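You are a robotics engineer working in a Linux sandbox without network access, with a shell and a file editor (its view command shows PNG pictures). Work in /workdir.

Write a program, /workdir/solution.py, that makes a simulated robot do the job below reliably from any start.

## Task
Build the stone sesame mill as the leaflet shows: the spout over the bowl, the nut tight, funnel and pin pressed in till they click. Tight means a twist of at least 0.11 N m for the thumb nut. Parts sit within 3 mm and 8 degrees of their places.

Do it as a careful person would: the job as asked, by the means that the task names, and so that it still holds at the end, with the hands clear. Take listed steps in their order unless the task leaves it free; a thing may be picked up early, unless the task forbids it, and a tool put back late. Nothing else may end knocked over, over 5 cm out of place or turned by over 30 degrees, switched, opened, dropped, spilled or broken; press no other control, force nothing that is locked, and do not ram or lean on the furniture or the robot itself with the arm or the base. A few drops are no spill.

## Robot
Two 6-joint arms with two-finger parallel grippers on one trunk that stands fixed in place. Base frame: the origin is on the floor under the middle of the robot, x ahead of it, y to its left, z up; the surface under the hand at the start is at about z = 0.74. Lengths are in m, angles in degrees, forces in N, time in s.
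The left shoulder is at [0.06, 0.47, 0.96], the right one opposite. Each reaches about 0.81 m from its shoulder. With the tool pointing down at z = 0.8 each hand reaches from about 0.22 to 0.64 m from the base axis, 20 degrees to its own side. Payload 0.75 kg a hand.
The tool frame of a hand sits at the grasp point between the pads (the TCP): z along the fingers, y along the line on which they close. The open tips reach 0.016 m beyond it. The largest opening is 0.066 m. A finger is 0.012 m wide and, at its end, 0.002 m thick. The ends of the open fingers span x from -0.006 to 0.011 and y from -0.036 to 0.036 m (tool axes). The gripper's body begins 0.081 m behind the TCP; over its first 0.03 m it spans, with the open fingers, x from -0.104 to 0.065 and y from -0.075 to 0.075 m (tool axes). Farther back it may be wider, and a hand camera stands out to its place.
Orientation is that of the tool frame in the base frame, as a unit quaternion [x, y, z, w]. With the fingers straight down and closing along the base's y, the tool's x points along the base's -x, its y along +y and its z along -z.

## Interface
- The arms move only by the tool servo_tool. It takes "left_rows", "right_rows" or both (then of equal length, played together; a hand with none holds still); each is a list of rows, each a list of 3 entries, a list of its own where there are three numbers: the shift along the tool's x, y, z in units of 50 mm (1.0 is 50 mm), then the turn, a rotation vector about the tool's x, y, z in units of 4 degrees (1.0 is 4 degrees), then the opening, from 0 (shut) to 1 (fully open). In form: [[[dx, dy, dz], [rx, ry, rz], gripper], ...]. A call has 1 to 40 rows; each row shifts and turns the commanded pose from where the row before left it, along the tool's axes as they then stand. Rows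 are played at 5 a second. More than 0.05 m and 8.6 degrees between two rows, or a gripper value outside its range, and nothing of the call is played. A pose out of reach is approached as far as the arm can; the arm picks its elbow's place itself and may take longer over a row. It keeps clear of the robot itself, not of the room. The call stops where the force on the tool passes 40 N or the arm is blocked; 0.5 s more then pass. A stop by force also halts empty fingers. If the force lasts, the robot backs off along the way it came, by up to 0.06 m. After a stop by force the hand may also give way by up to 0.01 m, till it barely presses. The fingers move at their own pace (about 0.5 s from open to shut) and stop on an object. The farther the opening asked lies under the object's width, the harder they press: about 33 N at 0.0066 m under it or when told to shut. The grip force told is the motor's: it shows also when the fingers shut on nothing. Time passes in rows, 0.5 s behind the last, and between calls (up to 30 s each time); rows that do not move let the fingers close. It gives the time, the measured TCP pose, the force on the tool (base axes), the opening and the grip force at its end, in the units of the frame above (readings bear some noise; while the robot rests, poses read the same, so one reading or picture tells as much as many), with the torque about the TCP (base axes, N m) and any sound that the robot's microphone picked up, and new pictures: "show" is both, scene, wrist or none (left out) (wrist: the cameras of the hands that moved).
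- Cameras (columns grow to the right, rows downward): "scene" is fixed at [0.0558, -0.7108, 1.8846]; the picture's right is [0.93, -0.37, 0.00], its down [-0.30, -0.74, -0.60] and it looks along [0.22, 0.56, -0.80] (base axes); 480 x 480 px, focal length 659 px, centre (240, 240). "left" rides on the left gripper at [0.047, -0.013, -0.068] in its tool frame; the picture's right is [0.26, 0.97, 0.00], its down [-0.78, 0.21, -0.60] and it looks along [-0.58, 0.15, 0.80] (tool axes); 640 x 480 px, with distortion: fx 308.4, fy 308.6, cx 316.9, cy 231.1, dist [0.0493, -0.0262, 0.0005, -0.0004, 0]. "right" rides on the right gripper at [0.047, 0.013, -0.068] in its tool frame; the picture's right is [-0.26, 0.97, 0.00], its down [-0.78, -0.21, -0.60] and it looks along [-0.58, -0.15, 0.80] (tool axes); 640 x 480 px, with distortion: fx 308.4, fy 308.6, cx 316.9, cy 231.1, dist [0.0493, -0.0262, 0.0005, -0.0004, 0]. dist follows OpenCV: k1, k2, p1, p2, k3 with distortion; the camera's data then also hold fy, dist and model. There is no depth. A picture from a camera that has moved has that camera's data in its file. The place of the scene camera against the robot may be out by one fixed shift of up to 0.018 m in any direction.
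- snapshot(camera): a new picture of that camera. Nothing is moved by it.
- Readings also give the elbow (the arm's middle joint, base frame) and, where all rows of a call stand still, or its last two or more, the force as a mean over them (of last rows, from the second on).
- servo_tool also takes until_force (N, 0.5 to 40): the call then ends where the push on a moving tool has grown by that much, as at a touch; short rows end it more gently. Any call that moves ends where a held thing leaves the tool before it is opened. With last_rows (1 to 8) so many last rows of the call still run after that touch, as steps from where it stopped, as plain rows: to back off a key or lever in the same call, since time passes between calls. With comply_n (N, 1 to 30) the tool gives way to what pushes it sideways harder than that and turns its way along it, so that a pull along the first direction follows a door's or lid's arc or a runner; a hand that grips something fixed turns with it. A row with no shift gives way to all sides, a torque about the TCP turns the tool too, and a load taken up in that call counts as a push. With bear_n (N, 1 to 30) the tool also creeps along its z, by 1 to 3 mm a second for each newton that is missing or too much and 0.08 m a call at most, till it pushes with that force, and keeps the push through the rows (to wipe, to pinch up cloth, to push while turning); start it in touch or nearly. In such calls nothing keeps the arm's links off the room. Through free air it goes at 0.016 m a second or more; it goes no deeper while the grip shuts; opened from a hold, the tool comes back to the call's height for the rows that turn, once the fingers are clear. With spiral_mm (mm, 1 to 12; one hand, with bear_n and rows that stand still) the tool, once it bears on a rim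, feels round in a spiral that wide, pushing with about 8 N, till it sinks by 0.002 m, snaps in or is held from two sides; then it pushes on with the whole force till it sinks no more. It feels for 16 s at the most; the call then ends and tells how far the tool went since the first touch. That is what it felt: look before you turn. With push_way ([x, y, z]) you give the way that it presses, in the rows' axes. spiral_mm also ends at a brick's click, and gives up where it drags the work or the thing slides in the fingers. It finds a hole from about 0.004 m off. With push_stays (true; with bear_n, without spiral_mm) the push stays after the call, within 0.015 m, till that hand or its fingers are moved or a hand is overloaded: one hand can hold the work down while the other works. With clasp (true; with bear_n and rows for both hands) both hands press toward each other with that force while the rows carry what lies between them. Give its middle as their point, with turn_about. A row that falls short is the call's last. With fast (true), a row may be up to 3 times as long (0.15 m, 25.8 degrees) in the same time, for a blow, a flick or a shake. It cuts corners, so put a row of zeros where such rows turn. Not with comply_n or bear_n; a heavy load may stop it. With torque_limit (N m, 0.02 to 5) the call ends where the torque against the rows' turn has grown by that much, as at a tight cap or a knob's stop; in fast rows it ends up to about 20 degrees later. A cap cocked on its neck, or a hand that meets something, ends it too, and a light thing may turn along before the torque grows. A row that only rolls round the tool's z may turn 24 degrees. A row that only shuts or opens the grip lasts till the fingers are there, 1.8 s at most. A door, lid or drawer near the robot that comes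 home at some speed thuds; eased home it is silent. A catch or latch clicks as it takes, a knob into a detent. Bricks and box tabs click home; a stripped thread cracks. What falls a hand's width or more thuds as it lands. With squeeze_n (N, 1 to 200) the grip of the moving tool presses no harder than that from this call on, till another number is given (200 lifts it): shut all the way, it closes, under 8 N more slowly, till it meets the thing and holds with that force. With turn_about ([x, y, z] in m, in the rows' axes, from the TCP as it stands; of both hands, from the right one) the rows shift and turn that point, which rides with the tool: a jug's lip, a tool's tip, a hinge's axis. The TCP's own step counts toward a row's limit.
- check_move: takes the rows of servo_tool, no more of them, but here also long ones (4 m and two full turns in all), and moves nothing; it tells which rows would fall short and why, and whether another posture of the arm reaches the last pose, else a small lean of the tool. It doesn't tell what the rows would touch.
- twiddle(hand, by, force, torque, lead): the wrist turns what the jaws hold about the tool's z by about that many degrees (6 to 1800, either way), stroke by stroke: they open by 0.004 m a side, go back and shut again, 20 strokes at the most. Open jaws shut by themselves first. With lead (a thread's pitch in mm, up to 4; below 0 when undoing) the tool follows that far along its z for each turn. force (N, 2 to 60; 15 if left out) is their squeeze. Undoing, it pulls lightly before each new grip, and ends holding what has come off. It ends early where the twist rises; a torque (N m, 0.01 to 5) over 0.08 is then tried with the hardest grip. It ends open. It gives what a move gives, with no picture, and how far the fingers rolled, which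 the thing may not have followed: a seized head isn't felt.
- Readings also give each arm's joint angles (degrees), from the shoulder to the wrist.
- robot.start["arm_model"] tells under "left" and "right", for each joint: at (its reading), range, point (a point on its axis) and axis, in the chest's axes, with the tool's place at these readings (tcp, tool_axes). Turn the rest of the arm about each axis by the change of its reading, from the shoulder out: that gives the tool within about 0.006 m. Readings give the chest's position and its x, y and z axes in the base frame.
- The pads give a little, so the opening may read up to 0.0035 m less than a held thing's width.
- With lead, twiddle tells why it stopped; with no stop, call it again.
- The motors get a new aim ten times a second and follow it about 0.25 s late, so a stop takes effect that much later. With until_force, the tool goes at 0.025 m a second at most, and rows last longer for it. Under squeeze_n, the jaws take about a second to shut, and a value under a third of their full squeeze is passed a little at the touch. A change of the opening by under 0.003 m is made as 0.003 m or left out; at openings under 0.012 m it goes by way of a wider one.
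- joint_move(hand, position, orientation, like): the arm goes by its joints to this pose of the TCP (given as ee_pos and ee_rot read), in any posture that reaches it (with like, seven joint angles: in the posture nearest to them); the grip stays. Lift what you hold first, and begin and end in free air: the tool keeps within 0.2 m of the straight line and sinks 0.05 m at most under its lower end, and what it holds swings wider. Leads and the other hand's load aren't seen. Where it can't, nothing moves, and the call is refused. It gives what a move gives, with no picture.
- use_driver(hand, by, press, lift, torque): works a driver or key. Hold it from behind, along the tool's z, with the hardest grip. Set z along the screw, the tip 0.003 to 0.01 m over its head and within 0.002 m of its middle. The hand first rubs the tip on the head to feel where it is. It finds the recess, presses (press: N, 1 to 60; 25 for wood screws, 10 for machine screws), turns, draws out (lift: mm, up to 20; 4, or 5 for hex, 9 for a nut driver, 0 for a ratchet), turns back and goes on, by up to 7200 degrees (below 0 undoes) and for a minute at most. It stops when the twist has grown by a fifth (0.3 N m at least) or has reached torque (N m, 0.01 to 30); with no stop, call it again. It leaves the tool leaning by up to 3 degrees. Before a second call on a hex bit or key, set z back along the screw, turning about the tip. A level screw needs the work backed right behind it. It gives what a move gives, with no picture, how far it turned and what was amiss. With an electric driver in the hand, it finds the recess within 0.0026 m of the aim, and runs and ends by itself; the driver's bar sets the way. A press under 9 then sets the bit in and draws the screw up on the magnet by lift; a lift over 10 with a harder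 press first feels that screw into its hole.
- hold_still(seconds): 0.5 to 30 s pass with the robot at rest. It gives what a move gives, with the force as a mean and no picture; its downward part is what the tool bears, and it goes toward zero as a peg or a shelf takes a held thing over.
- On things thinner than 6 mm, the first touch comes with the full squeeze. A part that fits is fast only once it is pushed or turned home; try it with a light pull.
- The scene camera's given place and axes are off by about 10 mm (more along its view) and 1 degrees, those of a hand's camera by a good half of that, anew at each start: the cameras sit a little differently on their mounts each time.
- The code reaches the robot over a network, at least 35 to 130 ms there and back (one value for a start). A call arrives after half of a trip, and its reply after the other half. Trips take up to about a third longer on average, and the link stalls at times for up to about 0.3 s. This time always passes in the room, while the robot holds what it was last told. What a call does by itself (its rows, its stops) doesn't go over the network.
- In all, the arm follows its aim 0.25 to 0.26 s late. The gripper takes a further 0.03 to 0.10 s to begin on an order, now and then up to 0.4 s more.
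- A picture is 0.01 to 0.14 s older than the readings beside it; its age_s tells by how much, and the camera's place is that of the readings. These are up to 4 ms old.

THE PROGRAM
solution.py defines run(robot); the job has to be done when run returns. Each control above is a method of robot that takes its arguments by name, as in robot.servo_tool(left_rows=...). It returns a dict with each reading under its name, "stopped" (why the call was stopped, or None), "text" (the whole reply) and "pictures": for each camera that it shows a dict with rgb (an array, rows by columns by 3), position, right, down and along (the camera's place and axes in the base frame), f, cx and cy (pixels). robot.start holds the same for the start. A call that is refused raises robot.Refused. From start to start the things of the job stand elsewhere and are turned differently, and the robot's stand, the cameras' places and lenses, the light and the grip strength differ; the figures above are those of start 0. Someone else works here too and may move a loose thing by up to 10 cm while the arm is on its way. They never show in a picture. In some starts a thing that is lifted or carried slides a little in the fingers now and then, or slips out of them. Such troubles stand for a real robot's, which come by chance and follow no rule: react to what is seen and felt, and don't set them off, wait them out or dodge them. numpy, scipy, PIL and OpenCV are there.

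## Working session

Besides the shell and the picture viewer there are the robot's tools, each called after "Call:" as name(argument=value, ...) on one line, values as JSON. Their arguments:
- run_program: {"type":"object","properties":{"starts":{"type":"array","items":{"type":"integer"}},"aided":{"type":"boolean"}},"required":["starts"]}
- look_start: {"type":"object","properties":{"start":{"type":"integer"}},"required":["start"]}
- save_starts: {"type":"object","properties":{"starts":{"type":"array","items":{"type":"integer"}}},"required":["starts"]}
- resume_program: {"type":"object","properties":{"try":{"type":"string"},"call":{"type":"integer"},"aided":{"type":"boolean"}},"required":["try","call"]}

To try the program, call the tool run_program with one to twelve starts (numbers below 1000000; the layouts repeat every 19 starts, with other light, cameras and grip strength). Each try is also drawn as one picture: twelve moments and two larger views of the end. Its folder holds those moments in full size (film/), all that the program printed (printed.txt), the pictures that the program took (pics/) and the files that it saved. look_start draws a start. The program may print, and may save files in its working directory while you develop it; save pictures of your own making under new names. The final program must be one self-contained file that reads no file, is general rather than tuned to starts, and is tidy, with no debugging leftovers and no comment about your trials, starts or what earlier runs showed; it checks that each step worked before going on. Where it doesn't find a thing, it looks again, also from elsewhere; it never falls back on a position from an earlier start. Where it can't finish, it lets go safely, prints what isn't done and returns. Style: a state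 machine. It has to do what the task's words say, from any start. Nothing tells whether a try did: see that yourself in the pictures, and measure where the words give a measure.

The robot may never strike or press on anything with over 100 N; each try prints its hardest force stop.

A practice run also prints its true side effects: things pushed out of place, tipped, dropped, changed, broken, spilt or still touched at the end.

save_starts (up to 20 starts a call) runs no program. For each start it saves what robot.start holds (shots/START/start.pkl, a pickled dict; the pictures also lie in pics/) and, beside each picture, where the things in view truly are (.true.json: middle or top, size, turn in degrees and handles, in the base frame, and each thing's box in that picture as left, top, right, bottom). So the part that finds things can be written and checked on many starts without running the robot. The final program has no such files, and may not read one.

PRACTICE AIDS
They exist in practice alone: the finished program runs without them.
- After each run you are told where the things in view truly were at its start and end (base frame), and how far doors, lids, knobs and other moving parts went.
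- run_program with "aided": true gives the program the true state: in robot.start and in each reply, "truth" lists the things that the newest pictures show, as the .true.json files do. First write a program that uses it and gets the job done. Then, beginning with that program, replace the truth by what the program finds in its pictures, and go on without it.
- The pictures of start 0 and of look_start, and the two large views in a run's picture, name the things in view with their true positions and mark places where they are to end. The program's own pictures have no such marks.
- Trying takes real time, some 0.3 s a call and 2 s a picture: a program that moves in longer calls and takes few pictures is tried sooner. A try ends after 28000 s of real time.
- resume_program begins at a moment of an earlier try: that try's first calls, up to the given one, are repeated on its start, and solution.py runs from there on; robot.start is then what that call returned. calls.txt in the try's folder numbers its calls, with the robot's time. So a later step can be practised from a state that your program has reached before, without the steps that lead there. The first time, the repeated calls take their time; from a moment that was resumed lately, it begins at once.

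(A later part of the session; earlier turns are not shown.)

```bash
cd /workdir && for s in 1 3 7 8 6; do echo "== $s"; grep -E "stroke [0-9]+ h|^TROUBLE" runs/028_start$s/log.txt | sed 's/lag.*M \[/M [/; s/ n [0-9]*$//' | awk '/stroke/{ if ($4<1.7) print; next} {print}' | cut -c1-120 | head -22; done
```

```text
== 1
TROUBLE the left arm was stopped: stopped in row 15 (left hand): the held thing left the tool; the commanded pose is now
      stroke 19 h 1.41 twist 0.08 squeeze 14 grip 11.6 yaw -32.0 M [0.25, -0.11, 0.28] w 28.3
      stroke 20 h 1.32 twist 0.19 squeeze 18 grip 17.1 yaw -49.0 M [0.26, 0.0, 0.39] w 29.1
      stroke 21 h 1.16 twist 0.22 squeeze 23 grip 18.8 yaw -49.0 M [0.29, -0.07, 0.42] w 29.0
      stroke 22 h 1.22 twist 0.24 squeeze 23 grip 19.2 yaw -49.0 M [0.19, -0.16, 0.44] w 29.0
== 3
      stroke 15 h 1.62 twist 0.00 squeeze 13 grip 12.6 yaw -36.0 M [-0.13, -0.29, 0.11] w 28.4
      stroke 16 h 1.28 twist -0.02 squeeze 14 grip 12.7 yaw -156.0 M [-0.13, -0.39, 0.09] w 28.4
      stroke 17 h 0.89 twist -0.02 squeeze 14 grip 12.7 yaw 84.0 M [-0.17, -0.4, 0.09] w 28.4
      stroke 18 h 0.38 twist 0.13 squeeze 14 grip 12.9 yaw -35.0 M [-0.12, -0.36, 0.24] w 28.4
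TROUBLE the thumb nut isn't on the spindle
      stroke 0 h -1.10 twist 0.00 squeeze 8 grip 0.0 yaw -35.0 M [-0.08, -0.32, 0.08] w 41.0
      stroke 1 h -0.62 twist 0.07 squeeze 11 grip 10.3 yaw -41.0 M [-0.05, -0.33, 0.15] w 29.2
      stroke 2 h 0.21 twist 0.14 squeeze 14 grip 14.0 yaw -47.0 M [-0.12, -0.34, 0.22] w 29.2
TROUBLE the thumb nut isn't on the spindle
      stroke 0 h -1.03 twist 0.00 squeeze 8 grip 0.1 yaw -47.0 M [-0.22, -0.18, 0.11] w 41.0
      stroke 1 h -0.66 twist 0.12 squeeze 11 grip 11.6 yaw -47.0 M [-0.11, -0.33, 0.23] w 29.2
      stroke 2 h 0.14 twist 0.13 squeeze 14 grip 14.2 yaw -47.0 M [-0.16, -0.29, 0.24] w 29.2
      stroke 3 h 0.64 twist 0.16 squeeze 19 grip 15.9 yaw -47.0 M [-0.07, -0.32, 0.27] w 29.2
      stroke 4 h 0.82 twist 0.28 squeeze 24 grip 25.4 yaw -48.0 M [-0.04, -0.28, 0.39] w 29.2
      stroke 5 h 0.88 twist 0.21 squeeze 24 grip 24.8 yaw -48.0 M [0.02, -0.27, 0.32] w 29.2
TROUBLE the handle pin isn't where it was
== 7
      stroke 15 h 1.60 twist 0.01 squeeze 13 grip 11.0 yaw 143.0 M [-0.1, -0.2, 0.1] w 28.6
      stroke 16 h 1.21 twist 0.00 squeeze 14 grip 12.1 yaw 23.0 M [-0.3, -0.18, 0.09] w 28.6
      stroke 17 h 0.84 twist 0.07 squeeze 14 grip 11.6 yaw -97.0 M [-0.27, -0.15, 0.16] w 28.6
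      stroke 18 h 1.16 twist -0.01 squeeze 18 grip 17.2 yaw -147.0 M [-0.16, -0.32, 0.08] w 29.0
      stroke 19 h 0.56 twist 0.13 squeeze 19 grip 18.3 yaw 134.0 M [-0.05, -0.26, 0.22] w 29.0
      stroke 20 h 0.48 twist 0.15 squeeze 24 grip 23.0 yaw 134.0 M [-0.07, -0.26, 0.24] w 28.8
      stroke 21 h 0.32 twist 0.24 squeeze 31 grip 30.9 yaw 134.0 M [-0.11, -0.29, 0.33] w 28.8
      stroke 22 h 0.38 twist 0.22 squeeze 31 grip 31.1 yaw 134.0 M [-0.14, -0.3, 0.31] w 28.8
== 8
      stroke 17 h 1.49 twist 0.02 squeeze 13 grip 12.2 yaw -31.0 M [0.2, -0.11, 0.25] w 28.4
      stroke 18 h 0.97 twist 0.24 squeeze 14 grip 13.3 yaw -141.0 M [0.23, -0.1, 0.47] w 29.2
TROUBLE the thumb nut isn't on the spindle
      stroke 0 h -0.29 twist 0.00 squeeze 8 grip 0.0 yaw -141.0 M [0.33, 0.01, 0.21] w 41.0
      stroke 1 h 0.19 twist 0.23 squeeze 11 grip 8.6 yaw -141.0 M [0.25, -0.19, 0.44] w 29.2
      stroke 2 h 0.67 twist 0.16 squeeze 11 grip 9.1 yaw -141.0 M [0.32, -0.01, 0.37] w 29.2
      stroke 3 h 0.95 twist 0.24 squeeze 14 grip 13.3 yaw -141.0 M [0.35, -0.03, 0.45] w 28.8
      stroke 4 h 1.15 twist 0.27 squeeze 14 grip 12.9 yaw -141.0 M [0.21, -0.22, 0.48] w 29.2
== 6
      stroke 17 h 1.54 twist 0.02 squeeze 13 grip 11.3 yaw -89.0 M [0.39, -0.1, 0.22] w 28.6
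      stroke 18 h 1.23 twist 0.30 squeeze 14 grip 12.0 yaw 155.0 M [0.23, -0.03, 0.5] w 28.6
TROUBLE the thumb nut isn't on the spindle
      stroke 0 h -0.31 twist 0.00 squeeze 8 grip 0.0 yaw 156.0 M [0.31, 0.0, 0.15] w 40.6
      stroke 1 h 0.06 twist 0.25 squeeze 11 grip 9.7 yaw 155.0 M [0.38, -0.06, 0.4] w 28.6
      stroke 2 h 0.56 twist 0.18 squeeze 11 grip 8.8 yaw 155.0 M [0.32, -0.01, 0.33] w 28.6
      stroke 3 h 0.90 twist 0.23 squeeze 14 grip 13.7 yaw 155.0 M [0.32, -0.1, 0.38] w 28.6
TROUBLE the thumb nut isn't on the spindle
      stroke 0 h -0.75 twist 0.00 squeeze 8 grip 0.2 yaw 156.0 M [0.31, -0.03, 0.15] w 41.0
      stroke 1 h -0.31 twist 0.08 squeeze 11 grip 9.4 yaw 155.0 M [0.32, 0.02, 0.23] w 28.8
TROUBLE the thumb nut isn't on the spindle
      stroke 0 h -0.37 twist 0.00 squeeze 8 grip 0.1 yaw 156.0 M [0.28, -0.05, 0.18] w 40.7
      stroke 1 h 0.14 twist 0.16 squeeze 11 grip 8.9 yaw 155.0 M [0.38, 0.02, 0.34] w 28.6
      stroke 2 h 0.67 twist 0.23 squeeze 14 grip 13.0 yaw 155.0 M [0.35, 0.0, 0.41] w 28.6
TROUBLE the thumb nut isn't on the spindle
      stroke 0 h -0.09 twist 0.00 squeeze 8 grip 0.1 yaw 156.0 M [0.31, 0.0, 0.18] w 40.5
      stroke 1 h 0.23 twist 0.18 squeeze 11 grip 9.6 yaw 155.0 M [0.24, -0.06, 0.36] w 28.6
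TROUBLE the thumb nut isn't on the spindle
      stroke 0 h -0.09 twist 0.00 squeeze 8 grip 0.1 yaw 156.0 M [0.25, -0.03, 0.15] w 40.6
      stroke 1 h 0.28 twist 0.22 squeeze 11 grip 9.4 yaw 155.0 M [0.27, -0.04, 0.37] w 28.8
TROUBLE the thumb nut isn't on the spindle
      stroke 0 h -0.67 twist 0.00 squeeze 8 grip 0.2 yaw 156.0 M [0.31, -0.02, 0.18] w 40.7
```

```bash
cd /workdir && awk '/^CHOOSE.*funnel/{c=1} c' runs/028_start6/log.txt | grep -v "down " | cut -c1-190 | sed 's/ dq \[[^]]*\]//; s/ M \[[^]]*\]//' | head -100
```

```text
CHOOSE funnel n 655 t 1403
LOCATE handle pin n 655 t 1403
   inspect handle pin right sup 0.50 moved [-2.2  2.8  3.7] tilt 94 yaw -128.7  hover -1.0 [ 0.4674 -0.2607  0.7584] [0.465, -0.262, 0.756] 50.0
PLAN handle pin n 659 t 1411
   move 5.6 right True lean 73 [-13.    0.   41.1]
AIM handle pin n 659 t 1412
   refit runner stone sup 0.57 n 212 moved [-0.3 -0.5 -0.2] [ 0.  -0.   1.9]
PICK handle pin n 663 t 1419
   refit base sup 0.53 n 70 moved [ 0.2 -1.2 -0.4] [ 0.1 -0.1 -0.3]
   refit handle pin sup 0.57 n 80 moved [-0.1 -0.5 -0.3] [-0.2  0.1 -0.6]
   refit handle pin sup 0.47 n 235 moved [-0.  -0.3  0.3] [-0.2  0.2 -0.2]
   refit handle pin sup 0.47 n 342 moved [-0.2 -0.3  0.5] [-0.4  0.3 -0.8]
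      shut lag [ 0.9 -0.4  0.9] F [0.2, -0.7, 5.9] w 8.5 n 671
   in hand sup 0.94/0.95 [36.1  0.3 25.5] moved [ 1.1 -0.2  0.4] [ 0.   1.1 -0.2] wide [ 1.1 -0.3  0.7] [ 0.   1.7 -0.2] w 8.4
CARRY handle pin n 673 t 1431
      over lag [-0.7  0.6 -2.4] F [0.0, -0.4, 2.8] w 8.4 n 674
   in hand sup 0.74/0.76 [36.1  0.3 25.5] moved [ 1.4 -0.3  0.2] [ 0.   1.6 -0.4] wide [ 1.4 -0.4  0.4] [-0.   2.1 -0.5] w 8.4
   refit base sup 0.53 n 70 moved [-0.  -1.  -0.1] [ 0.1 -0.1 -0.3]
ENTER handle pin n 676 t 1440
      probe 0 0 h 12.6 lag [-0.6  0.3  8.5] F [-3.2, -2.0, 10.2] w 8.5 n 679
   in hand sup 0.76/0.79 [36.1  0.3 25.5] moved [ 1.5 -0.2 -0.1] [-0.   2.5 -0.1] wide [ 1.5 -0.2  0.2] [ 0.   2.9 -0. ] w 8.5
      probe 0 0 h 6.6 lag [-0.1 -0.5  2.6] F [-3.6, -2.5, 8.0] w 8.4 n 687
LOWER handle pin n 687 t 1463
      h 5.8 stuck 1 lag [ 0.6  2.4 10.5] F [-8.5, -5.4, 8.2] w 8.5 n 688
      h 5.2 stuck 2 lag [ 0.5  4.1 12.8] F [-9.7, -4.5, 8.7] w 8.3 n 689
   call 690 servo_tool ['stopped in row 15 (right hand): the held thing left the tool; the commanded pose is now the measured one']
TROUBLE the right arm was stopped: stopped in row 15 (right hand): the held thing left the tool; the commanded pose is now the measured one
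RECOVER handle pin n 690 t 1483
CHOOSE handle pin n 692 t 1487
LOCATE handle pin n 692 t 1487
   on seat sup 0.27 [1.2 1.3 7.1] tilt 2.7
PRESS handle pin n 697 t 1495
   pressing right lean 55 [ 31.  56.  55.  65.  55. -95.]
   refit handle pin sup 0.50 n 55 moved [0.1 2.3 0.2] [0. 0. 0.]
      push 3 sunk -2.4 lag [-0.7  0.4  2.3] F [2.9, 1.7, 9.5] w 8.5 n 707
      push 6 sunk -2.3 lag [-1.5  0.5  1.8] F [3.5, 3.1, 14.5] w 8.8 n 708
      push 9 sunk -1.8 lag [-1.3 -0.9 -0.8] F [3.4, 2.7, 18.6] w 8.8 n 709
      push 12 sunk 0.8 lag [-0.9 -4.6 -5.8] F [-5.2, -1.4, 20.0] w 8.8 n 710
      push 15 sunk 6.6 lag [-1.  -4.6 -0.8] F [2.8, 4.0, 29.4] w 8.8 n 711
      push 18 sunk 7.4 lag [-1.  -4.8 -0.5] F [4.8, 4.8, 34.7] w 8.8 n 712
      push 21 sunk 7.9 lag [-1.1 -5.2 -0.5] F [4.6, 6.0, 39.8] w 8.8 n 713
   call 714 servo_tool ['stopped in row 2 (right hand): the force on the tool passed its limit at 50 N (the readings are from after the stop); the commanded pose is now the measured one']
TROUBLE the right arm was stopped: stopped in row 2 (right hand): the force on the tool passed its limit at 50 N (the readings are from after the stop); the commanded pose is now the measure
RECOVER handle pin n 714 t 1526
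CHOOSE handle pin n 716 t 1530
LOCATE handle pin n 716 t 1530
   on seat sup 0.30 [-0.8  1.4  2.9] tilt 5.1
PRESS handle pin n 721 t 1541
   pressing right lean 60 [  30.   54.   67.   86.   48. -110.]
   refit handle pin sup 0.16 n 41 moved [ 0.9 -0.1  0.4] [0. 0. 0.]
TROUBLE the handle pin isn't where it was
RECOVER handle pin n 723 t 1544
CHOOSE handle pin n 724 t 1545
LOCATE handle pin n 724 t 1545
   on seat sup 0.49 [0.2 1.3 6.9] tilt 8.3
PRESS handle pin n 728 t 1552
   pressing right lean 40 [ 32.  63.  37.  46.  69. -91.]
   refit handle pin sup 0.53 n 68 moved [ 0.   0.9 -0.8] [ 0. -0. -0.]
      push 3 sunk -2.7 lag [0.8 0.4 1.4] F [8.8, 4.0, 9.9] w 8.5 n 735
      push 6 sunk -1.4 lag [0.1 0.2 0.9] F [5.3, 4.8, 13.8] w 8.5 n 736
      push 9 sunk -0.9 lag [ 0.2 -0.7  0.5] F [9.9, 8.9, 18.6] w 8.8 n 737
      push 12 sunk -0.5 lag [-0.1 -1.2 -0.5] F [15.8, 13.8, 23.6] w 8.8 n 738
      push 15 sunk 0.5 lag [-0.5 -1.6 -0.4] F [-9.0, 0.7, 22.9] w 8.8 n 739
      push 18 sunk 0.8 lag [-0.8 -1.7 -0.2] F [-6.3, 3.3, 27.7] w 8.8 n 740
   call 741 servo_tool ['stopped in row 3 (right hand): the force on the tool passed its limit at 40 N (the readings are from after the stop); the commanded pose is now the measured one']
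TROUBLE the right arm was stopped: stopped in row 3 (right hand): the force on the tool passed its limit at 40 N (the readings are from after the stop); the commanded pose is now the measure
RECOVER handle pin n 741 t 1573
CHOOSE handle pin n 743 t 1577
LOCATE handle pin n 743 t 1577
   on seat sup 0.65 [-0.   0.8  6.9] tilt 7.4
PRESS handle pin n 748 t 1583
   pressing right lean 35 [ 34.  63.  36.  41.  69. -85.]
   refit handle pin sup 0.53 n 78 moved [ 0.3  0.1 -0. ] [ 0. -0. -0.]
      push 3 sunk -2.8 lag [ 0.6 -0.6  1.1] F [5.5, 3.8, 11.3] w 8.4 n 755
      push 6 sunk -1.1 lag [ 0.  -0.2  0.9] F [9.2, 8.0, 15.3] w 8.4 n 756
      push 9 sunk -0.9 lag [ 0.2 -1.1 -0.6] F [0.5, 3.1, 16.6] w 8.5 n 757
      push 12 sunk 0.6 lag [ 0.1 -1.8 -1.5] F [-3.4, 1.7, 19.8] w 8.8 n 758
      push 15 sunk 2.1 lag [ 0.1 -1.7 -0.3] F [5.8, 8.9, 26.3] w 8.8 n 759
   call 760 servo_tool ['stopped in row 3 (right hand): the force on the tool passed its limit at 40 N (the readings are from after the stop); the commanded pose is now the measured one']
TROUBLE the right arm was stopped: stopped in row 3 (right hand): the force on the tool passed its limit at 40 N (the readings are from after the stop); the commanded pose is now the measure
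RECOVER handle pin n 760 t 1602
CHOOSE handle pin n 762 t 1606
LOCATE handle pin n 762 t 1606
   on seat sup 0.57 [0.3 0.5 5.5] tilt 8.0
PRESS handle pin n 767 t 1615
   pressing right lean 40 [ 33.  60.  44.  48.  63. -89.]
   refit handle pin sup 0.65 n 85 moved [-0.2  0.5 -0. ] [ 0. -0. -0.]
      push 3 sunk -2.4 lag [0.3 0.2 2.5] F [-6.3, -3.9, 9.4] w 8.5 n 777
      push 6 sunk -2.5 lag [-0.1  0.1  2. ] F [3.1, 4.5, 13.9] w 8.5 n 778
      push 9 sunk -2.0 lag [-0.4 -0.1  1.8] F [10.2, 9.8, 18.4] w 8.5 n 779
      push 12 sunk -1.8 lag [-0.7 -0.7 -0.5] F [4.0, 6.8, 20.1] w 8.5 n 780
      push 15 sunk 0.5 lag [-0.8 -1.2 -0.3] F [7.9, 10.1, 26.3] w 8.5 n 781
      push 18 sunk 0.9 lag [-1.  -1.1 -0.2] F [-2.7, 4.7, 28.9] w 8.8 n 782
   call 783 servo_tool ['stopped in row 3 (right hand): the force on the tool passed its limit at 40 N (the readings are from after the stop); the commanded pose is now the measured one']
TROUBLE the right arm was stopped: stopped in row 3 (right hand): the force on the tool passed its limit at 40 N (the readings are from after the stop); the commanded pose is now the measure
RECOVER handle pin n 783 t 1636
CHOOSE handle pin n 785 t 1640
LOCATE handle pin n 785 t 1640
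   on seat sup 0.36 [ 0.1 -3.2  0.5] tilt 4.3
PRESS handle pin n 790 t 1648
```

```bash
cd /workdir && for s in 1 3 7 8; do echo "== $s"; awk '/^ENTER funnel/{c=1} c' runs/028_start$s/log.txt | grep -E "^(PRESS|TROUBLE|ENTER)|push |pressing|probe|heard|stuck|move " | cut -c1-150 | sed 's/ dq \[[^]]*\]//; s/ M \[[^]]*\]//; s/ n [0-9]*$//; s/  */ /g' ; done | head -130
```

```text
== 1
ENTER funnel n 488 t 1063
 probe 0 0 h 2.4 lag [-0.8 -1.3 -1.5] F [2.9, 0.3, 5.3] w 33.1
 h 2.0 stuck 1 lag [ 0.5 -0.1 7. ] F [-2.3, -2.8, 7.2] w 33.1
PRESS funnel n 498 t 1081
 pressing left lean 45 [-47. 52. 54. -1. 29. -3.]
 push 3 sunk -0.1 lag [-2.7 -0.5 -2.7] F [-3.9, 3.1, 5.1] w 17.7
 push 6 sunk 2.7 lag [-3.2 -0.1 -0.5] F [-3.1, 1.8, 10.1] w 17.7
 push 9 sunk 3.2 lag [-3.9 0.4 -0.6] F [3.2, -3.8, 15.3] w 17.5
 call 508 servo_tool ['heard: snap']
 push 12 sunk 3.8 lag [-4.2 0.5 -0.5] F [-1.8, 0.5, 14.8] w 17.5
 move 5.9 right True lean 20 [-1.5 0. 42.8]
ENTER handle pin n 537 t 1147
 probe 0 0 h 5.8 lag [ 0.3 -0.4 1.8] F [0.9, 0.5, 8.5] w 8.5
 h 4.7 stuck 1 lag [2.7 2. 9.6] F [0.4, 0.4, 10.8] w 8.5
 h 3.3 stuck 2 lag [ 3.3 2.4 11.3] F [-8.7, -7.2, 7.8] w 8.6
 h 2.8 stuck 3 lag [ 3.1 2.2 10.7] F [-2.0, -1.6, 9.5] w 8.6
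PRESS handle pin n 549 t 1186
 pressing right lean 20 [ 38. 50. 53. 4. 60. -21.]
 push 3 sunk -3.0 lag [ 0.5 -0.4 3. ] F [0.3, -0.7, 10.4] w 8.5
 push 6 sunk -3.0 lag [ 0.2 -0.2 2.2] F [-4.2, -2.5, 9.8] w 8.5
 push 9 sunk -2.2 lag [ 0.1 -0.3 1.8] F [3.9, 2.5, 14.6] w 8.5
 call 559 servo_tool ['heard: snap']
 push 12 sunk -1.8 lag [-1. -1.9 -2.7] F [-0.1, 1.1, 13.8] w 8.5
 move 5.9 right True lean 20 [ 0.1 0. 41.5]
ENTER wooden grip n 588 t 1251
 probe 0 0 h 43.2 lag [ 3.2 2.1 11.2] F [8.3, 6.4, 15.7] w 20.7
 probe 0 0 h 43.8 lag [ 2.2 1.7 11.8] F [2.0, 0.4, 12.0] w 20.7
 probe 1 0 h 43.8 lag [ 3.1 1.4 11.7] F [1.4, 0.8, 11.5] w 20.7
 probe -1 0 h 29.2 lag [-1. -0.9 -2.8] F [2.1, 2.0, 4.6] w 20.7
 h 7.5 stuck 0 lag [ 0.3 -0.3 0.3] F [1.5, 1.0, 4.9] w 20.7
 h 2.0 stuck 0 lag [1.2 0.9 7. ] F [-0.2, -1.8, 9.7] w 20.7
 h 2.0 stuck 1 lag [1.3 1. 7. ] F [-0.5, -3.5, 10.1] w 20.7
== 3
ENTER funnel n 508 t 1138
 probe 0 0 h 1.5 lag [-0.3 -0.6 -2.4] F [-1.4, -0.9, 5.1] w 33.1
 h 1.4 stuck 1 lag [0.6 0.7 6.4] F [-9.0, -8.6, 9.6] w 33.1
PRESS funnel n 515 t 1151
 pressing left lean 0 [ -48. 48. 50. 1. 80. -147.]
 push 3 sunk 0.4 lag [-0.1 -0.1 -2.2] F [2.2, -2.7, 6.8] w 17.6
 push 6 sunk 2.6 lag [ 0.1 -0.5 -1.2] F [2.8, -3.5, 11.1] w 17.3
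 push 9 sunk 3.8 lag [ 0.1 -0.6 -0.2] F [4.7, -5.4, 16.9] w 17.3
 call 525 servo_tool ['heard: snap']
 push 12 sunk 4.0 lag [-0.3 -0.3 -1.2] F [6.6, -7.1, 19.8] w 16.9
 move 5.6 right True lean 85 [-14.2 0. 38.3]
ENTER handle pin n 556 t 1227
 probe 0 0 h 7.3 lag [-0.1 0. 3.2] F [-3.8, -7.3, 9.5] w 8.6
 h 5.3 stuck 1 lag [ 1.5 1.2 10.1] F [-3.8, -8.7, 10.4] w 8.6
 h 3.7 stuck 2 lag [ 3. 1.2 11.4] F [3.9, 9.6, -2.0] w 8.6
 h 3.2 stuck 3 lag [ 2.8 1.1 10.8] F [4.0, 9.0, -2.0] w 8.6
PRESS handle pin n 565 t 1261
 pressing right lean 20 [52. 50. 53. 2. 57. -1.]
TROUBLE the handle pin isn't where it was
PRESS handle pin n 572 t 1274
 pressing right lean 35 [52. 43. 68. 0. 37. 6.]
 push 3 sunk -4.0 lag [1. 0.6 4. ] F [1.1, 1.5, 11.9] w 8.6
 push 6 sunk -4.0 lag [1. 0.4 3.8] F [-2.2, -2.3, 10.6] w 8.6
 push 9 sunk -3.8 lag [0.7 0.1 3.4] F [0.4, -2.3, 13.0] w 8.6
 call 582 servo_tool ['heard: snap']
 push 12 sunk -3.4 lag [-0.7 -1.1 -1.3] F [3.3, 3.8, 16.0] w 8.6
 move 5.9 right True lean 20 [ 0.1 0. 41.5]
ENTER wooden grip n 611 t 1340
 probe 0 0 h 30.4 lag [-0.4 -0.6 -1.6] F [1.1, 2.9, 4.1] w 21.2
 h 10.9 stuck 0 lag [0.1 0.4 2.5] F [0.1, 1.0, 5.4] w 21.2
 h -0.3 stuck 0 lag [0.4 1. 4.7] F [2.3, 2.8, 8.8] w 21.2
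== 7
ENTER funnel n 428 t 964
 probe 0 0 h 1.4 lag [-0.1 -0.7 -2.6] F [5.8, 4.4, 5.5] w 31.9
 h 1.1 stuck 1 lag [0.3 0.5 6. ] F [6.3, 5.0, 5.4] w 31.9
PRESS funnel n 444 t 992
 pressing left lean 0 [-41. 49. 49. 5. 83. 153.]
 push 3 sunk -0.0 lag [ 5.1 4.1 -0.8] F [12.5, -8.6, 11.6] w 18.1
 push 6 sunk 0.8 lag [5. 4.2 0. ] F [-1.7, 4.3, 10.0] w 18.1
 push 9 sunk 0.7 lag [ 5. 4.4 -0.2] F [7.7, -5.1, 16.9] w 18.1
 push 12 sunk 0.9 lag [ 5. 4.5 -0.1] F [4.2, -1.0, 18.1] w 18.1
 push 15 sunk 1.0 lag [ 5.1 4.9 -0.3] F [11.7, -6.6, 22.9] w 18.1
 push 18 sunk 1.3 lag [ 5.6 5.1 -0.2] F [12.0, -7.2, 26.8] w 18.2
 push 21 sunk 1.5 lag [5.5 5.2 0. ] F [-0.6, 3.9, 25.1] w 18.1
 push 24 sunk 1.5 lag [5.6 5.6 0.2] F [6.4, 0.2, 31.0] w 18.1
 call 459 servo_tool ['heard: snap']
 push 27 sunk 1.3 lag [ 0.7 2.3 -4.8] F [8.6, -5.3, 31.5] w 15.8
 move 5.6 right True lean 85 [-14.2 0. 38.3]
ENTER handle pin n 489 t 1076
 probe 0 0 h 7.0 lag [-0.2 -0.1 3. ] F [-6.7, -10.0, 9.6] w 8.7
 h 4.5 stuck 0 lag [1.9 1.1 9.2] F [-5.5, -8.2, 8.5] w 8.7
 h 4.4 stuck 1 lag [1.9 1.1 9.1] F [-4.3, -6.7, 9.6] w 8.7
 h 3.3 stuck 2 lag [ 2. 0.7 10.9] F [5.3, 12.0, -0.5] w 8.7
 h 2.5 stuck 3 lag [ 1.3 0.6 10.1] F [5.3, 10.3, -1.4] w 8.7
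PRESS handle pin n 499 t 1115
 pressing right lean 40 [53. 55. 50. -3. 35. 10.]
 push 3 sunk -2.2 lag [-0.3 0.9 2.1] F [5.6, 11.0, 9.9] w 8.7
 push 6 sunk -2.1 lag [-0.5 0.7 1.9] F [2.1, 4.4, 10.6] w 8.7
 push 9 sunk -1.9 lag [-1.4 0. 1.1] F [3.2, 5.5, 13.5] w 8.7
 call 509 servo_tool ['heard: snap']
 push 12 sunk -1.1 lag [-1.9 -0.7 -3.1] F [5.7, 10.6, 14.9] w 8.7
 move 5.8 right True lean 40 [-2.5 -1.4 41.1]
ENTER wooden grip n 541 t 1186
 probe 0 0 h 29.4 lag [-0.9 -0.5 -2.6] F [-0.5, -1.7, 5.1] w 20.7
 h 7.4 stuck 0 lag [-0.3 0.6 0. ] F [0.5, 0.8, 4.6] w 20.7
 h -0.5 stuck 0 lag [-0.2 1.5 4.5] F [1.7, 1.4, 7.5] w 20.7
== 8
ENTER funnel n 460 t 1035
 probe 0 0 h 1.5 lag [-0.9 -1.3 -2.5] F [2.2, 4.9, 5.4] w 32.0
 h 1.2 stuck 1 lag [ 0.3 -0.6 6.2] F [-3.4, -2.0, 7.6] w 32.0
PRESS funnel n 470 t 1055
 pressing right lean 28 [ 47. 54. 44. -15. 57. -142.]
 push 3 sunk 2.1 lag [ 0.4 0.2 -1. ] F [-4.5, -4.9, 6.2] w 17.6
 push 6 sunk 3.1 lag [ 0. 0. -0.9] F [4.4, 3.6, 11.9] w 17.3
 push 9 sunk 4.0 lag [ 0. -0.3 -0.2] F [11.5, 10.9, 17.8] w 17.3
 call 483 servo_tool ['heard: snap']
 push 12 sunk 4.2 lag [-0.1 -0.6 -0.6] F [-0.3, -1.3, 16.0] w 17.3
 move 5.6 right True lean 85 [-14.2 0. 38.3]
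ENTER handle pin n 519 t 1139
 probe 0 0 h 6.4 lag [ 0.7 -1. 2.4] F [-4.3, -10.3, 9.0] w 8.6
 h 5.5 stuck 1 lag [ 0.9 0.6 10.3] F [-6.0, -9.1, 11.3] w 8.6
 h 3.8 stuck 2 lag [ 3. 1.1 11.5] F [2.8, 10.7, 1.1] w 8.6
 h 3.2 stuck 3 lag [ 3.2 1.5 11. ] F [4.4, 10.9, -0.4] w 8.6
PRESS handle pin n 528 t 1176
 pressing right lean 20 [50. 51. 52. -9. 59. 30.]
 push 3 sunk -2.6 lag [-0.2 0.8 2.5] F [-3.3, -3.7, 7.1] w 8.6
 push 6 sunk -2.5 lag [-0.1 0.7 2.3] F [8.1, 9.9, 15.6] w 8.6
 call 540 servo_tool ['heard: snap']
 push 9 sunk -2.3 lag [-1.3 -0.2 -1.7] F [-2.6, -4.2, 10.9] w 8.6
 move 5.9 right True lean 20 [ 0.1 0. 41.5]
ENTER wooden grip n 569 t 1246
 probe 0 0 h 31.7 lag [ 0.4 -0.3 -0.3] F [2.7, 2.9, 5.5] w 20.9
 h 9.2 stuck 0 lag [ 0.6 0.4 -0.5] F [4.6, 6.6, 4.4] w 20.9
 h -0.5 stuck 0 lag [1. 1.3 4.5] F [1.7, 1.7, 8.6] w 20.9
```

```bash
cd /workdir && awk '/^PRESS handle pin n 790/{c=1} c' runs/028_start6/log.txt | grep -E "^(PRESS|TROUBLE|ENTER|VERIFY)|push |pressing|probe|heard|stuck|move |TRUTH|on seat" | cut -c1-170 | sed 's/ dq \[[^]]*\]//; s/ M \[[^]]*\]//; s/ n [0-9]*$//; s/  */ /g' | head -50
```

```text
PRESS handle pin n 790 t 1648
 pressing right lean 40 [ 33. 61. 39. 42. 66. -82.]
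 push 3 sunk 0.3 lag [ 1.1 -0.5 -0.4] F [10.0, 6.3, 10.1] w 16.5
 push 6 sunk 0.7 lag [ 0.4 -0.6 -0.6] F [13.0, 10.4, 13.1] w 16.5
 push 9 sunk 1.3 lag [ 0.6 -1.1 -2.1] F [11.3, 11.1, 15.3] w 16.4
 push 12 sunk 3.5 lag [ 0.5 -2. -1.8] F [7.7, 8.9, 20.5] w 16.7
 push 15 sunk 5.2 lag [ 0.4 -1.9 -0.1] F [14.8, 14.0, 26.3] w 16.7
 push 18 sunk 5.4 lag [ 0.4 -1.7 -0. ] F [-3.2, 4.1, 28.3] w 16.7
 push 21 sunk 5.4 lag [ 0.2 -1.5 0. ] F [-1.7, 5.6, 32.4] w 16.7
TROUBLE the right arm was stopped: stopped in row 3 (right hand): the force on the tool passed its limit at 46 N (the readings are from after the stop); the commanded pos
 on seat sup 0.67 [-0.6 -1. 6.1] tilt 5.4
PRESS handle pin n 817 t 1697
 pressing right lean 40 [ 33. 60. 42. 47. 64. -85.]
 push 3 sunk -3.0 lag [-0.1 0.4 1.2] F [7.9, 4.6, 11.7] w 8.5
 push 6 sunk -1.2 lag [-0.7 0.6 0.9] F [4.8, 4.6, 14.1] w 8.5
 push 9 sunk -0.9 lag [-0.9 0.1 -0.4] F [-4.9, 0.5, 17.4] w 8.5
 push 12 sunk 0.4 lag [-0.7 -1.5 -3.7] F [-1.6, 2.7, 19.6] w 8.5
 push 15 sunk 4.1 lag [-0.7 -1. -1. ] F [-3.9, 2.8, 25.0] w 8.5
 call 835 servo_tool ['heard: snap']
 push 18 sunk 5.1 lag [-0.8 -0.9 -1. ] F [-1.7, 6.0, 31.1] w 8.7
VERIFY handle pin n 838 t 1728
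 TRUTH base [0.505, -0.018, 0.826] -14.0 0 | runner stone [ -1. 0. 125.] yaw 0 tilt 0 | handle pin [ 34. -2. 149.] yaw -85 tilt 6
 move 5.6 right True lean 35 [-4.4 0. 47.6]
TROUBLE the handle pin isn't where it was
 move 5.7 right True lean 35 [-2.8 -3.4 47.6]
TROUBLE the handle pin isn't where it was
 move 5.9 right True lean 35 [ 2.2 3.8 47.6]
TROUBLE the handle pin isn't where it was
 move 6.0 right True lean 35 [-2.8 -3.4 47.6]
TROUBLE the handle pin isn't where it was
 move 6.1 right True lean 28 [ 7.8 2.8 45.2]
TROUBLE the handle pin isn't where it was
 move 6.4 right True lean 35 [ 3.4 2.8 47.6]
TROUBLE the handle pin isn't where it was
 move 6.7 right True lean 35 [ 3.4 2.8 47.6]
TROUBLE the handle pin isn't where it was
 move 6.8 right True lean 28 [-1.5 -2.6 48. ]
TROUBLE the handle pin isn't where it was
 TRUTH base [0.505, -0.018, 0.826] -14.0 0 | sesame bowl [109. -1. 39.] yaw -21 tilt 0 | catch pan [13. -0. 74.] yaw -1 tilt 0 | furrowed millstone [-0. 1. 98.] yaw 
```

```bash
cd /workdir && for s in 1 3 7 8 6; do echo "== $s"; awk '/^PRESS funnel/{c=1} c' runs/028_start$s/log.txt | grep -E "TRUTH|refit (handle|runner|wooden|funnel)|^(AIM|VERIFY|PRESS|PICK)" | cut -c1-420 | sed 's/TRUTH base[^|]*//; s/  */ /g' | awk '/^PICK/{p=1} /^(AIM|VERIFY|PRESS)/{p=0} !p' | head -24; done
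```

```text
== 1
PRESS funnel n 498 t 1081
 refit funnel sup 0.47 n 85 moved [-1.1 0.7 1. ] [ 0. -0. 0.]
VERIFY funnel n 510 t 1100
 refit funnel sup 0.40 n 176 moved [-1. 0.8 1.1] [ 0.6 0.2 -0. ]
 | runner stone [ -0. -1. 125.] yaw 0 tilt 0 | copper funnel [-36. -0. 142.] yaw -85 tilt 0
AIM handle pin n 520 t 1120
 refit runner stone sup 0.54 n 230 moved [-0.4 0.3 0.1] [-0.1 -0. 0.3]
PRESS handle pin n 549 t 1186
 refit handle pin sup 0.26 n 80 moved [-0.2 0.3 -0.4] [ 0. 0. -0.]
VERIFY handle pin n 562 t 1208
 refit handle pin sup 0.58 n 143 moved [-0.9 -0.3 0.9] [ 0.2 -0.5 0. ]
 | runner stone [ -0. -1. 125.] yaw -1 tilt 0 | handle pin [ 36. -1. 148.] yaw 15 tilt 0
AIM wooden grip n 571 t 1224
 refit handle pin sup 0.55 n 141 moved [-0.7 -0.2 0.9] [-0. -0.1 0. ]
VERIFY wooden grip n 630 t 1326
 refit wooden grip sup 0.65 n 123 moved [ 0.9 0.6 -0.2] [-0.8 0.9 -0. ]
 | runner stone [ -0. -1. 125.] yaw 0 tilt 0 | wooden grip [ 35. 0. 159.] yaw 105 tilt 1
 | sesame bowl [111. -2. 39.] yaw -22 tilt 0 | catch pan [14. -1. 74.] yaw -3 tilt 0 | furrowed millstone [-0. 0. 98.] yaw -88 tilt 0 | runner stone [ -0. -1. 125.] yaw 0 tilt 0 | brass collar [ -0. 0. 152.] yaw 120 tilt 0 | wooden grip [ 35. 0. 159.] yaw 105 tilt 1 | thumb nut [ -0. 0. 167.] yaw 47 tilt 0 | copper funnel [-36. -0. 142.] yaw -86 tilt 0 | handle p
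== 3
PRESS funnel n 515 t 1151
 refit funnel sup 0.57 n 73 moved [ 0.6 -1. 2.1] [0. 0. 0.]
VERIFY funnel n 527 t 1172
 refit funnel sup 0.52 n 173 moved [ 0.2 -0. 0.8] [ 0.1 -0. 0. ]
 | runner stone [ 0. 1. 125.] yaw 0 tilt 0 | copper funnel [-36. 0. 142.] yaw -90 tilt 0
AIM handle pin n 538 t 1195
 refit runner stone sup 0.40 n 236 moved [-0. -0.3 -0.1] [-0. 0. 0.1]
PRESS handle pin n 565 t 1261
 refit handle pin sup 0.19 n 79 moved [0. 0.3 1.7] [-0. -0. -0.]
PRESS handle pin n 572 t 1274
 refit handle pin sup 0.57 n 81 moved [-0.2 -0.3 0.6] [-0. -0. 0.]
VERIFY handle pin n 585 t 1299
 refit handle pin sup 0.53 n 132 moved [0.6 0.8 0.4] [ 0.6 1.2 -0. ]
 | runner stone [ 0. 1. 125.] yaw 1 tilt 0 | handle pin [ 36. 1. 148.] yaw -35 tilt 1
AIM wooden grip n 594 t 1315
 refit handle pin sup 0.39 n 132 moved [1. 0.3 0.8] [ 0.1 0.3 -0. ]
VERIFY wooden grip n 619 t 1356
 refit wooden grip sup 0.58 n 117 moved [ 0.3 0.7 -0.2] [-1. 0.8 0. ]
 | runner stone [ 0. 1. 125.] yaw 1 tilt 0 | wooden grip [ 35. 2. 159.] yaw 81 tilt 2
 | sesame bowl [111. 1. 39.] yaw 119 tilt 0 | catch pan [14. 1. 74.] yaw 1 tilt 0 | furrowed millstone [ 0. 1. 98.] yaw 177 tilt 0 | runner stone [ 0. 1. 125.] yaw 1 tilt 0 | brass collar [ -1. 1. 152.] yaw 49 tilt 0 | wooden grip [ 35. 2. 159.] yaw 81 tilt 2 | thumb nut [ 0. 1. 167.] yaw 42 tilt 0 | copper funnel [-36. 0. 142.] yaw -89 tilt 0 | handle pin [ 
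== 7
PRESS funnel n 444 t 992
 refit funnel sup 0.64 n 103 moved [0.9 0.1 2.4] [0. 0. 0.]
VERIFY funnel n 461 t 1025
 refit funnel sup 0.46 n 178 moved [-1. 0.5 0.5] [-0.1 0.1 0. ]
 | runner stone [ -1. -1. 125.] yaw 0 tilt 0 | copper funnel [-37. -1. 142.] yaw 142 tilt 0
AIM handle pin n 471 t 1045
 refit runner stone sup 0.42 n 223 moved [-0.5 0.4 0.1] [-0.1 0.1 0.7]
PRESS handle pin n 499 t 1115
 refit handle pin sup 0.33 n 81 moved [0.5 0.2 1. ] [ 0. 0. -0.]
VERIFY handle pin n 512 t 1139
 refit handle pin sup 0.61 n 127 moved [-1.4 -0.9 -0.1] [ 0. -0. -0.]
 | runner stone [ 0. -1. 125.] yaw -2 tilt 0 | handle pin [ 36. -2. 148.] yaw -50 tilt 0
AIM wooden grip n 521 t 1155
 refit handle pin sup 0.61 n 128 moved [-1.4 -0.8 0.2] [ 0. -0. -0.]
VERIFY wooden grip n 549 t 1203
 refit wooden grip sup 0.62 n 111 moved [ 0.1 0.3 -0.2] [-0.9 -0.3 0. ]
 | runner stone [ 0. -1. 125.] yaw -2 tilt 0 | wooden grip [ 35. -2. 159.] yaw 4 tilt 0
 | sesame bowl [111. -1. 39.] yaw 125 tilt 0 | catch pan [14. -1. 74.] yaw 0 tilt 0 | furrowed millstone [-0. -0. 98.] yaw -180 tilt 0 | runner stone [ 0. -1. 125.] yaw -2 tilt 0 | brass collar [ -0. -0. 152.] yaw -70 tilt 0 | wooden grip [ 35. -2. 159.] yaw 4 tilt 0 | thumb nut [ -0. -0. 167.] yaw -134 tilt 0 | copper funnel [-36. 1. 142.] yaw 140 tilt 0 | handle p
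== 8
PRESS funnel n 470 t 1055
 refit funnel sup 0.61 n 30 moved [-0.5 -0.9 2.5] [ 0. 0. -0.]
VERIFY funnel n 485 t 1080
 refit funnel sup 0.54 n 151 moved [-0.3 -0.6 0.5] [-0.4 -0.1 0. ]
 | runner stone [ 0. 0. 125.] yaw 0 tilt 0 | copper funnel [-36. 0. 142.] yaw -71 tilt 0
AIM handle pin n 495 t 1102
 refit runner stone sup 0.47 n 221 moved [-0.2 -0.3 -0.3] [ 0. 0. -0.2]
PRESS handle pin n 528 t 1176
 refit handle pin sup 0.30 n 77 moved [ 0.5 0.4 -1.2] [ 0. 0. -0.]
VERIFY handle pin n 543 t 1200
 refit handle pin sup 0.59 n 134 moved [0.9 1.4 0.5] [ 0.3 0.6 -0. ]
 | runner stone [ 0. 0. 125.] yaw -2 tilt 0 | handle pin [ 35. -1. 148.] yaw 25 tilt 1
AIM wooden grip n 552 t 1216
 refit handle pin sup 0.55 n 121 moved [1. 1.3 0.8] [ 0. 0.1 -0. ]
VERIFY wooden grip n 586 t 1274
 refit wooden grip sup 0.62 n 114 moved [ 0.2 0.4 -0.2] [-1. 0.9 0. ]
 | runner stone [ 0. 0. 125.] yaw -2 tilt 0 | wooden grip [ 35. -2. 159.] yaw -142 tilt 1
 | sesame bowl [110. 1. 39.] yaw 116 tilt 0 | catch pan [13. 0. 74.] yaw 0 tilt 0 | runner stone [ 0. 0. 125.] yaw -2 tilt 0 | brass collar [ 0. 0. 152.] yaw -140 tilt 0 | wooden grip [ 35. -2. 159.] yaw -142 tilt 1 | thumb nut [ 0. 0. 167.] yaw 52 tilt 0 | copper funnel [-36. 1. 142.] yaw -74 tilt 0 | handle pin [ 35. -2. 148.] yaw 24 tilt 1 | furrowed mill
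== 6
PRESS funnel n 636 t 1377
 refit funnel sup 0.60 n 104 moved [-1.2 -1.1 2.6] [ 0. -0. 0.]
VERIFY funnel n 650 t 1397
 refit funnel sup 0.47 n 177 moved [-0.6 -1. -0. ] [-0.2 0.6 -0. ]
 | runner stone [ -1. 0. 125.] yaw 2 tilt 0 | copper funnel [-37. -1. 142.] yaw 106 tilt 0
AIM handle pin n 659 t 1412
 refit runner stone sup 0.57 n 212 moved [-0.3 -0.5 -0.2] [ 0. -0. 1.9]
PRESS handle pin n 697 t 1495
 refit handle pin sup 0.50 n 55 moved [0.1 2.3 0.2] [0. 0. 0.]
PRESS handle pin n 721 t 1541
 refit handle pin sup 0.16 n 41 moved [ 0.9 -0.1 0.4] [0. 0. 0.]
PRESS handle pin n 728 t 1552
 refit handle pin sup 0.53 n 68 moved [ 0. 0.9 -0.8] [ 0. -0. -0.]
PRESS handle pin n 748 t 1583
 refit handle pin sup 0.53 n 78 moved [ 0.3 0.1 -0. ] [ 0. -0. -0.]
PRESS handle pin n 767 t 1615
 refit handle pin sup 0.65 n 85 moved [-0.2 0.5 -0. ] [ 0. -0. -0.]
PRESS handle pin n 790 t 1648
 refit handle pin sup 0.34 n 76 moved [-0.1 0.1 -0.8] [ 0. -0. -0.]
PRESS handle pin n 817 t 1697
 refit handle pin sup 0.63 n 87 moved [ 0.1 -0.1 0.5] [-0. -0. -0.]
VERIFY handle pin n 838 t 1728
 refit handle pin sup 0.53 n 102 moved [-0.5 -2.4 2.1] [ 3.1 -4.6 0.3]
 | runner stone [ -1. 0. 125.] yaw 0 tilt 0 | handle pin [ 34. -2. 149.] yaw -85 tilt 6
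```

View /workdir/runs/028_start8/film.png

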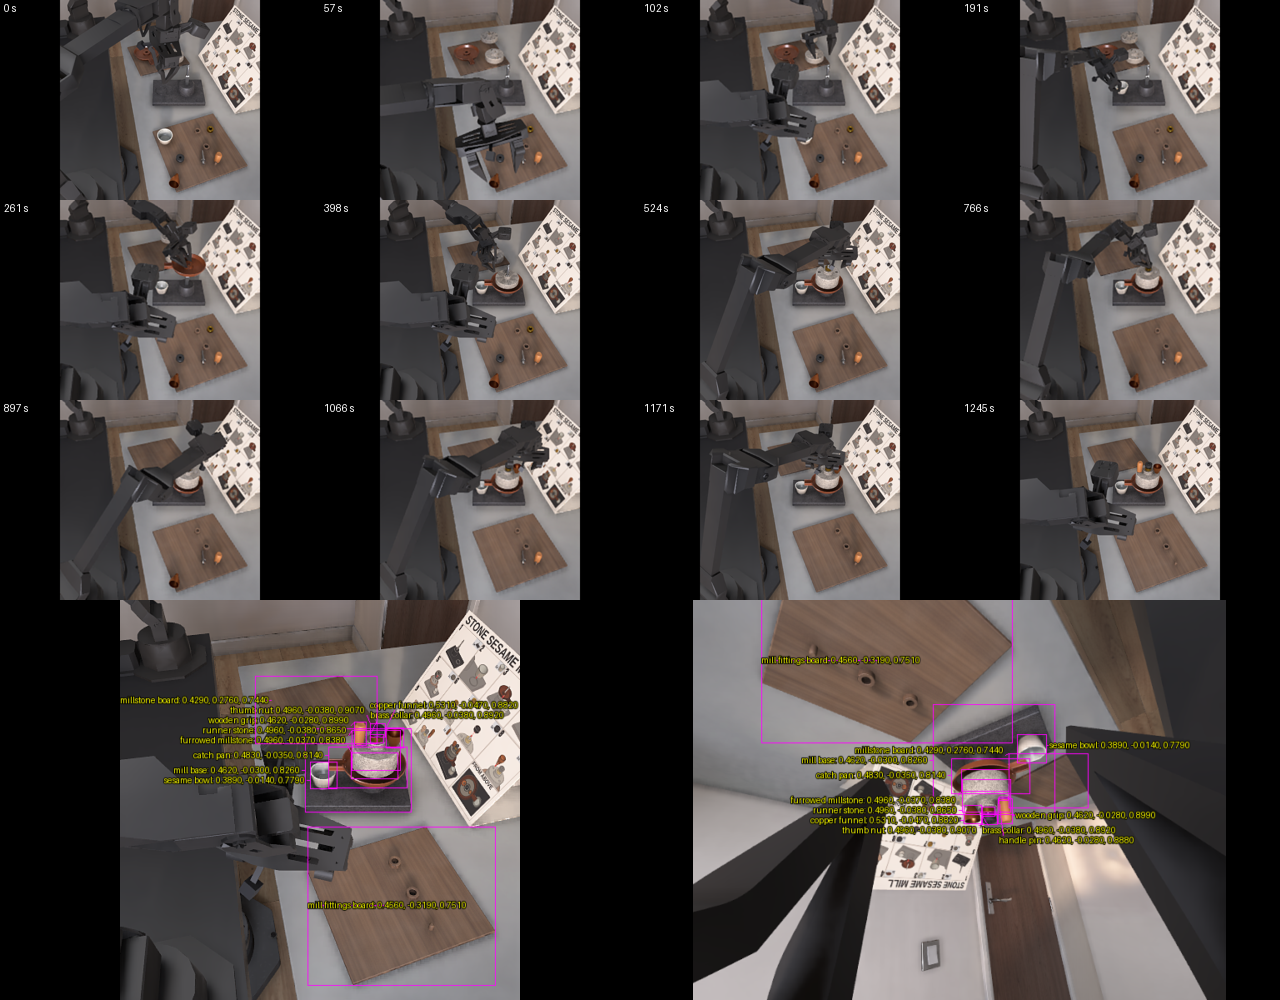

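```bash
cd /workdir && for s in 1 2 5; do echo "== $s"; grep -B7 -A14 -m1 "^TROUBLE the left arm was stopped" runs/028_start$s/log.txt | cut -c1-200 | sed 's/ dq \[[^]]*\]//; s/ M \[[^]]*\]//; s/  */ /g' | grep -v "down \|^TROUBLE\|^CHOOSE"; done; grep -B4 -A7 "^TROUBLE the left arm" runs/028_start0/log.txt | cut -c1-160
```

```text
== 1
 refit catch pan sup 0.31 n 648 moved [ 0.1 0.2 -0. ] [ 0.1 -0.1 0.4]
 shut lag [ 0.5 0.2 -0.9] F [-1.1, 0.6, 6.5] w 39.0 n 102
 in hand sup 0.48/0.47 [ 2.7 0. 25. ] moved [ 0.2 -0.1 -0.6] [-0.1 0.5 -0.4] wide [ 0.2 -0.1 -0.6] [-0.1 0.6 -0.3] w 39.0
CARRY catch pan n 104 t 288
 call 105 servo_tool ['stopped in row 15 (left hand): the held thing left the tool; the commanded pose is now the measured one']
RECOVER catch pan n 105 t 291
LOCATE catch pan n 107 t 293
 inspect catch pan left sup 0.46 moved [-3.9 -6.1 -0.3] tilt 1 yaw 71.1 hover -0.6 [0.4253 0.2097 0.7546] [0.431, 0.219, 0.756] 69.0
PLAN catch pan n 112 t 303
 move 5.0 left True lean 40 [-5.8 -3.4 25.7]
AIM catch pan n 112 t 303
 refit base sup 0.38 n 182 moved [-0.7 -0.2 0.3] [-0.1 0.1 -0.2]
PICK catch pan n 116 t 310
 refit base sup 0.53 n 137 moved [-0.5 -0.7 0. ] [ 0.1 -0. 0.3]
 refit catch pan sup 0.36 n 126 moved [ 0.4 1.2 -0.1] [ 0. -0.3 -0.2]
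 refit catch pan sup 0.39 n 550 moved [ 0.1 0. -0.1] [ 0.1 -0.2 0.1]
== 2
 refit furrowed stone sup 0.43 n 562 moved [-0. -0.1 -0.1] [-0.3 0.2 0. ]
 shut lag [0.7 0.1 0.2] F [-2.0, 0.0, 4.3] w 31.4 n 153
 in hand sup 0.53/0.52 [23. 0.3 40.8] moved [ 0.3 -0. -0.7] [-0.1 0.3 0.3] wide [ 0.3 -0. -0.7] [-0.2 0.3 0.2] w 31.4
CARRY furrowed stone n 155 t 343
 call 156 servo_tool ['stopped in row 8 (left hand): the held thing left the tool; the commanded pose is now the measured one']
RECOVER furrowed stone n 156 t 346
LOCATE furrowed stone n 158 t 349
 inspect furrowed stone left sup 0.10 moved [-3. 3. -2.3] tilt 9 yaw 14.3 hover -7.0 [0.6193 0.3847 0.7627] [0.615, 0.392, 0.766] -165.0
 seek furrowed stone [([0.617, 0.397, 0.765], 0.457, 0.49, 0.332)]
 inspect furrowed stone left sup 0.43 moved [ 0.2 -0.1 -0.1] tilt 0 yaw 16.3 hover -0.2 [0.6176 0.3969 0.7644] [0.615, 0.392, 0.766] -165.0
PLAN furrowed stone n 175 t 376
 move 5.7 left True lean 35 [-3.8 -3.2 45.9]
AIM furrowed stone n 175 t 377
 refit base sup 0.40 n 80 moved [-0. -0.1 0.1] [0.1 0. 0. ]
PICK furrowed stone n 179 t 384
 refit base sup 0.26 n 98 moved [-0.3 1.2 0.7] [ 0. -0.1 0. ]
 refit furrowed stone sup 0.41 n 135 moved [-0. -0.3 0.4] [-0.7 0.4 -0.4]
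 refit furrowed stone sup 0.42 n 430 moved [-0. -0. 0.1] [-0.3 0.2 -0.6]
== 5
 refit catch pan sup 0.43 n 128 moved [ 0.9 1.5 -0.2] [-0.1 -0.7 0.4]
 refit catch pan sup 0.41 n 553 moved [0. 0.1 0.2] [-0.1 -0. -0.1]
 refit catch pan sup 0.37 n 647 moved [0. 0.1 0.4] [ 0.2 -0.1 0.6]
 shut lag [ 1.2 -0.3 0.1] F [-5.6, 2.7, 5.5] w 39.0 n 109
 call 110 servo_tool ['stopped in row 7 (left hand): the held thing left the tool; the commanded pose is now the measured one']
RECOVER catch pan n 110 t 289
LOCATE catch pan n 112 t 291
 inspect catch pan left sup 0.48 moved [-0.1 0.3 -0.5] tilt 1 yaw -79.8 hover -1.0 [0.3987 0.3927 0.7586] [0.401, 0.376, 0.756] -78.0
PLAN catch pan n 117 t 299
 move 5.9 left True lean 35 [ 2.8 -4.8 26.2]
AIM catch pan n 117 t 299
 refit base sup 0.45 n 204 moved [-0. 0. -0.2] [-0.1 -0.1 -0. ]
PICK catch pan n 121 t 307
 refit base sup 0.59 n 111 moved [-0.3 -1.1 0. ] [ 0.1 -0. 0.1]
 refit catch pan sup 0.43 n 125 moved [ 0.9 1.3 -0.3] [-0.2 -0.7 0.4]
 refit catch pan sup 0.42 n 554 moved [0. 0.1 0.2] [ 0. -0. -0.1]
   refit thumb nut sup 0.41 n 84 moved [-1.1 -1.1  0.4] [-0. -0. -0.]
      stroke 22 h 0.58 twist 0.02 squeeze 28 grip 25.1 yaw 147.0 lag [-2.8 -0.7 -1.9] dq [-0.57  0.25 -0.7   1.65  0.76 -0.63] F [-14.5, 8.8, 0.9] M [-0.02, -0.
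   refit thumb nut sup 0.41 n 85 moved [-0.5  1.   0.7] [-0. -0. -0.]
   call 566 servo_tool ['stopped in row 22 (left hand): the held thing left the tool; the commanded pose is now the measured one']
TROUBLE the left arm was stopped: stopped in row 22 (left hand): the held thing left the tool; the commanded pose is now the measured one
RECOVER thumb nut n 566 t 1365
CHOOSE thumb nut n 568 t 1367
LOCATE thumb nut n 568 t 1367
   on seat sup 0.39 [-0.6  1.   0.9] tilt 1.7
TIGHTEN thumb nut n 573 t 1373
   refit thumb nut sup 0.61 n 60 moved [ 2.4  1.3 -1.4] [-0. -0. -0.]
      down 14 lag [-0.9 -0.   2.5] dq [-0.09 -0.12 -0.27 -0.04  0.48 -0.01] F [-0.1, -1.8, 4.6] M [0.19, 0.19, 0.23] w 40.9 n 576
```

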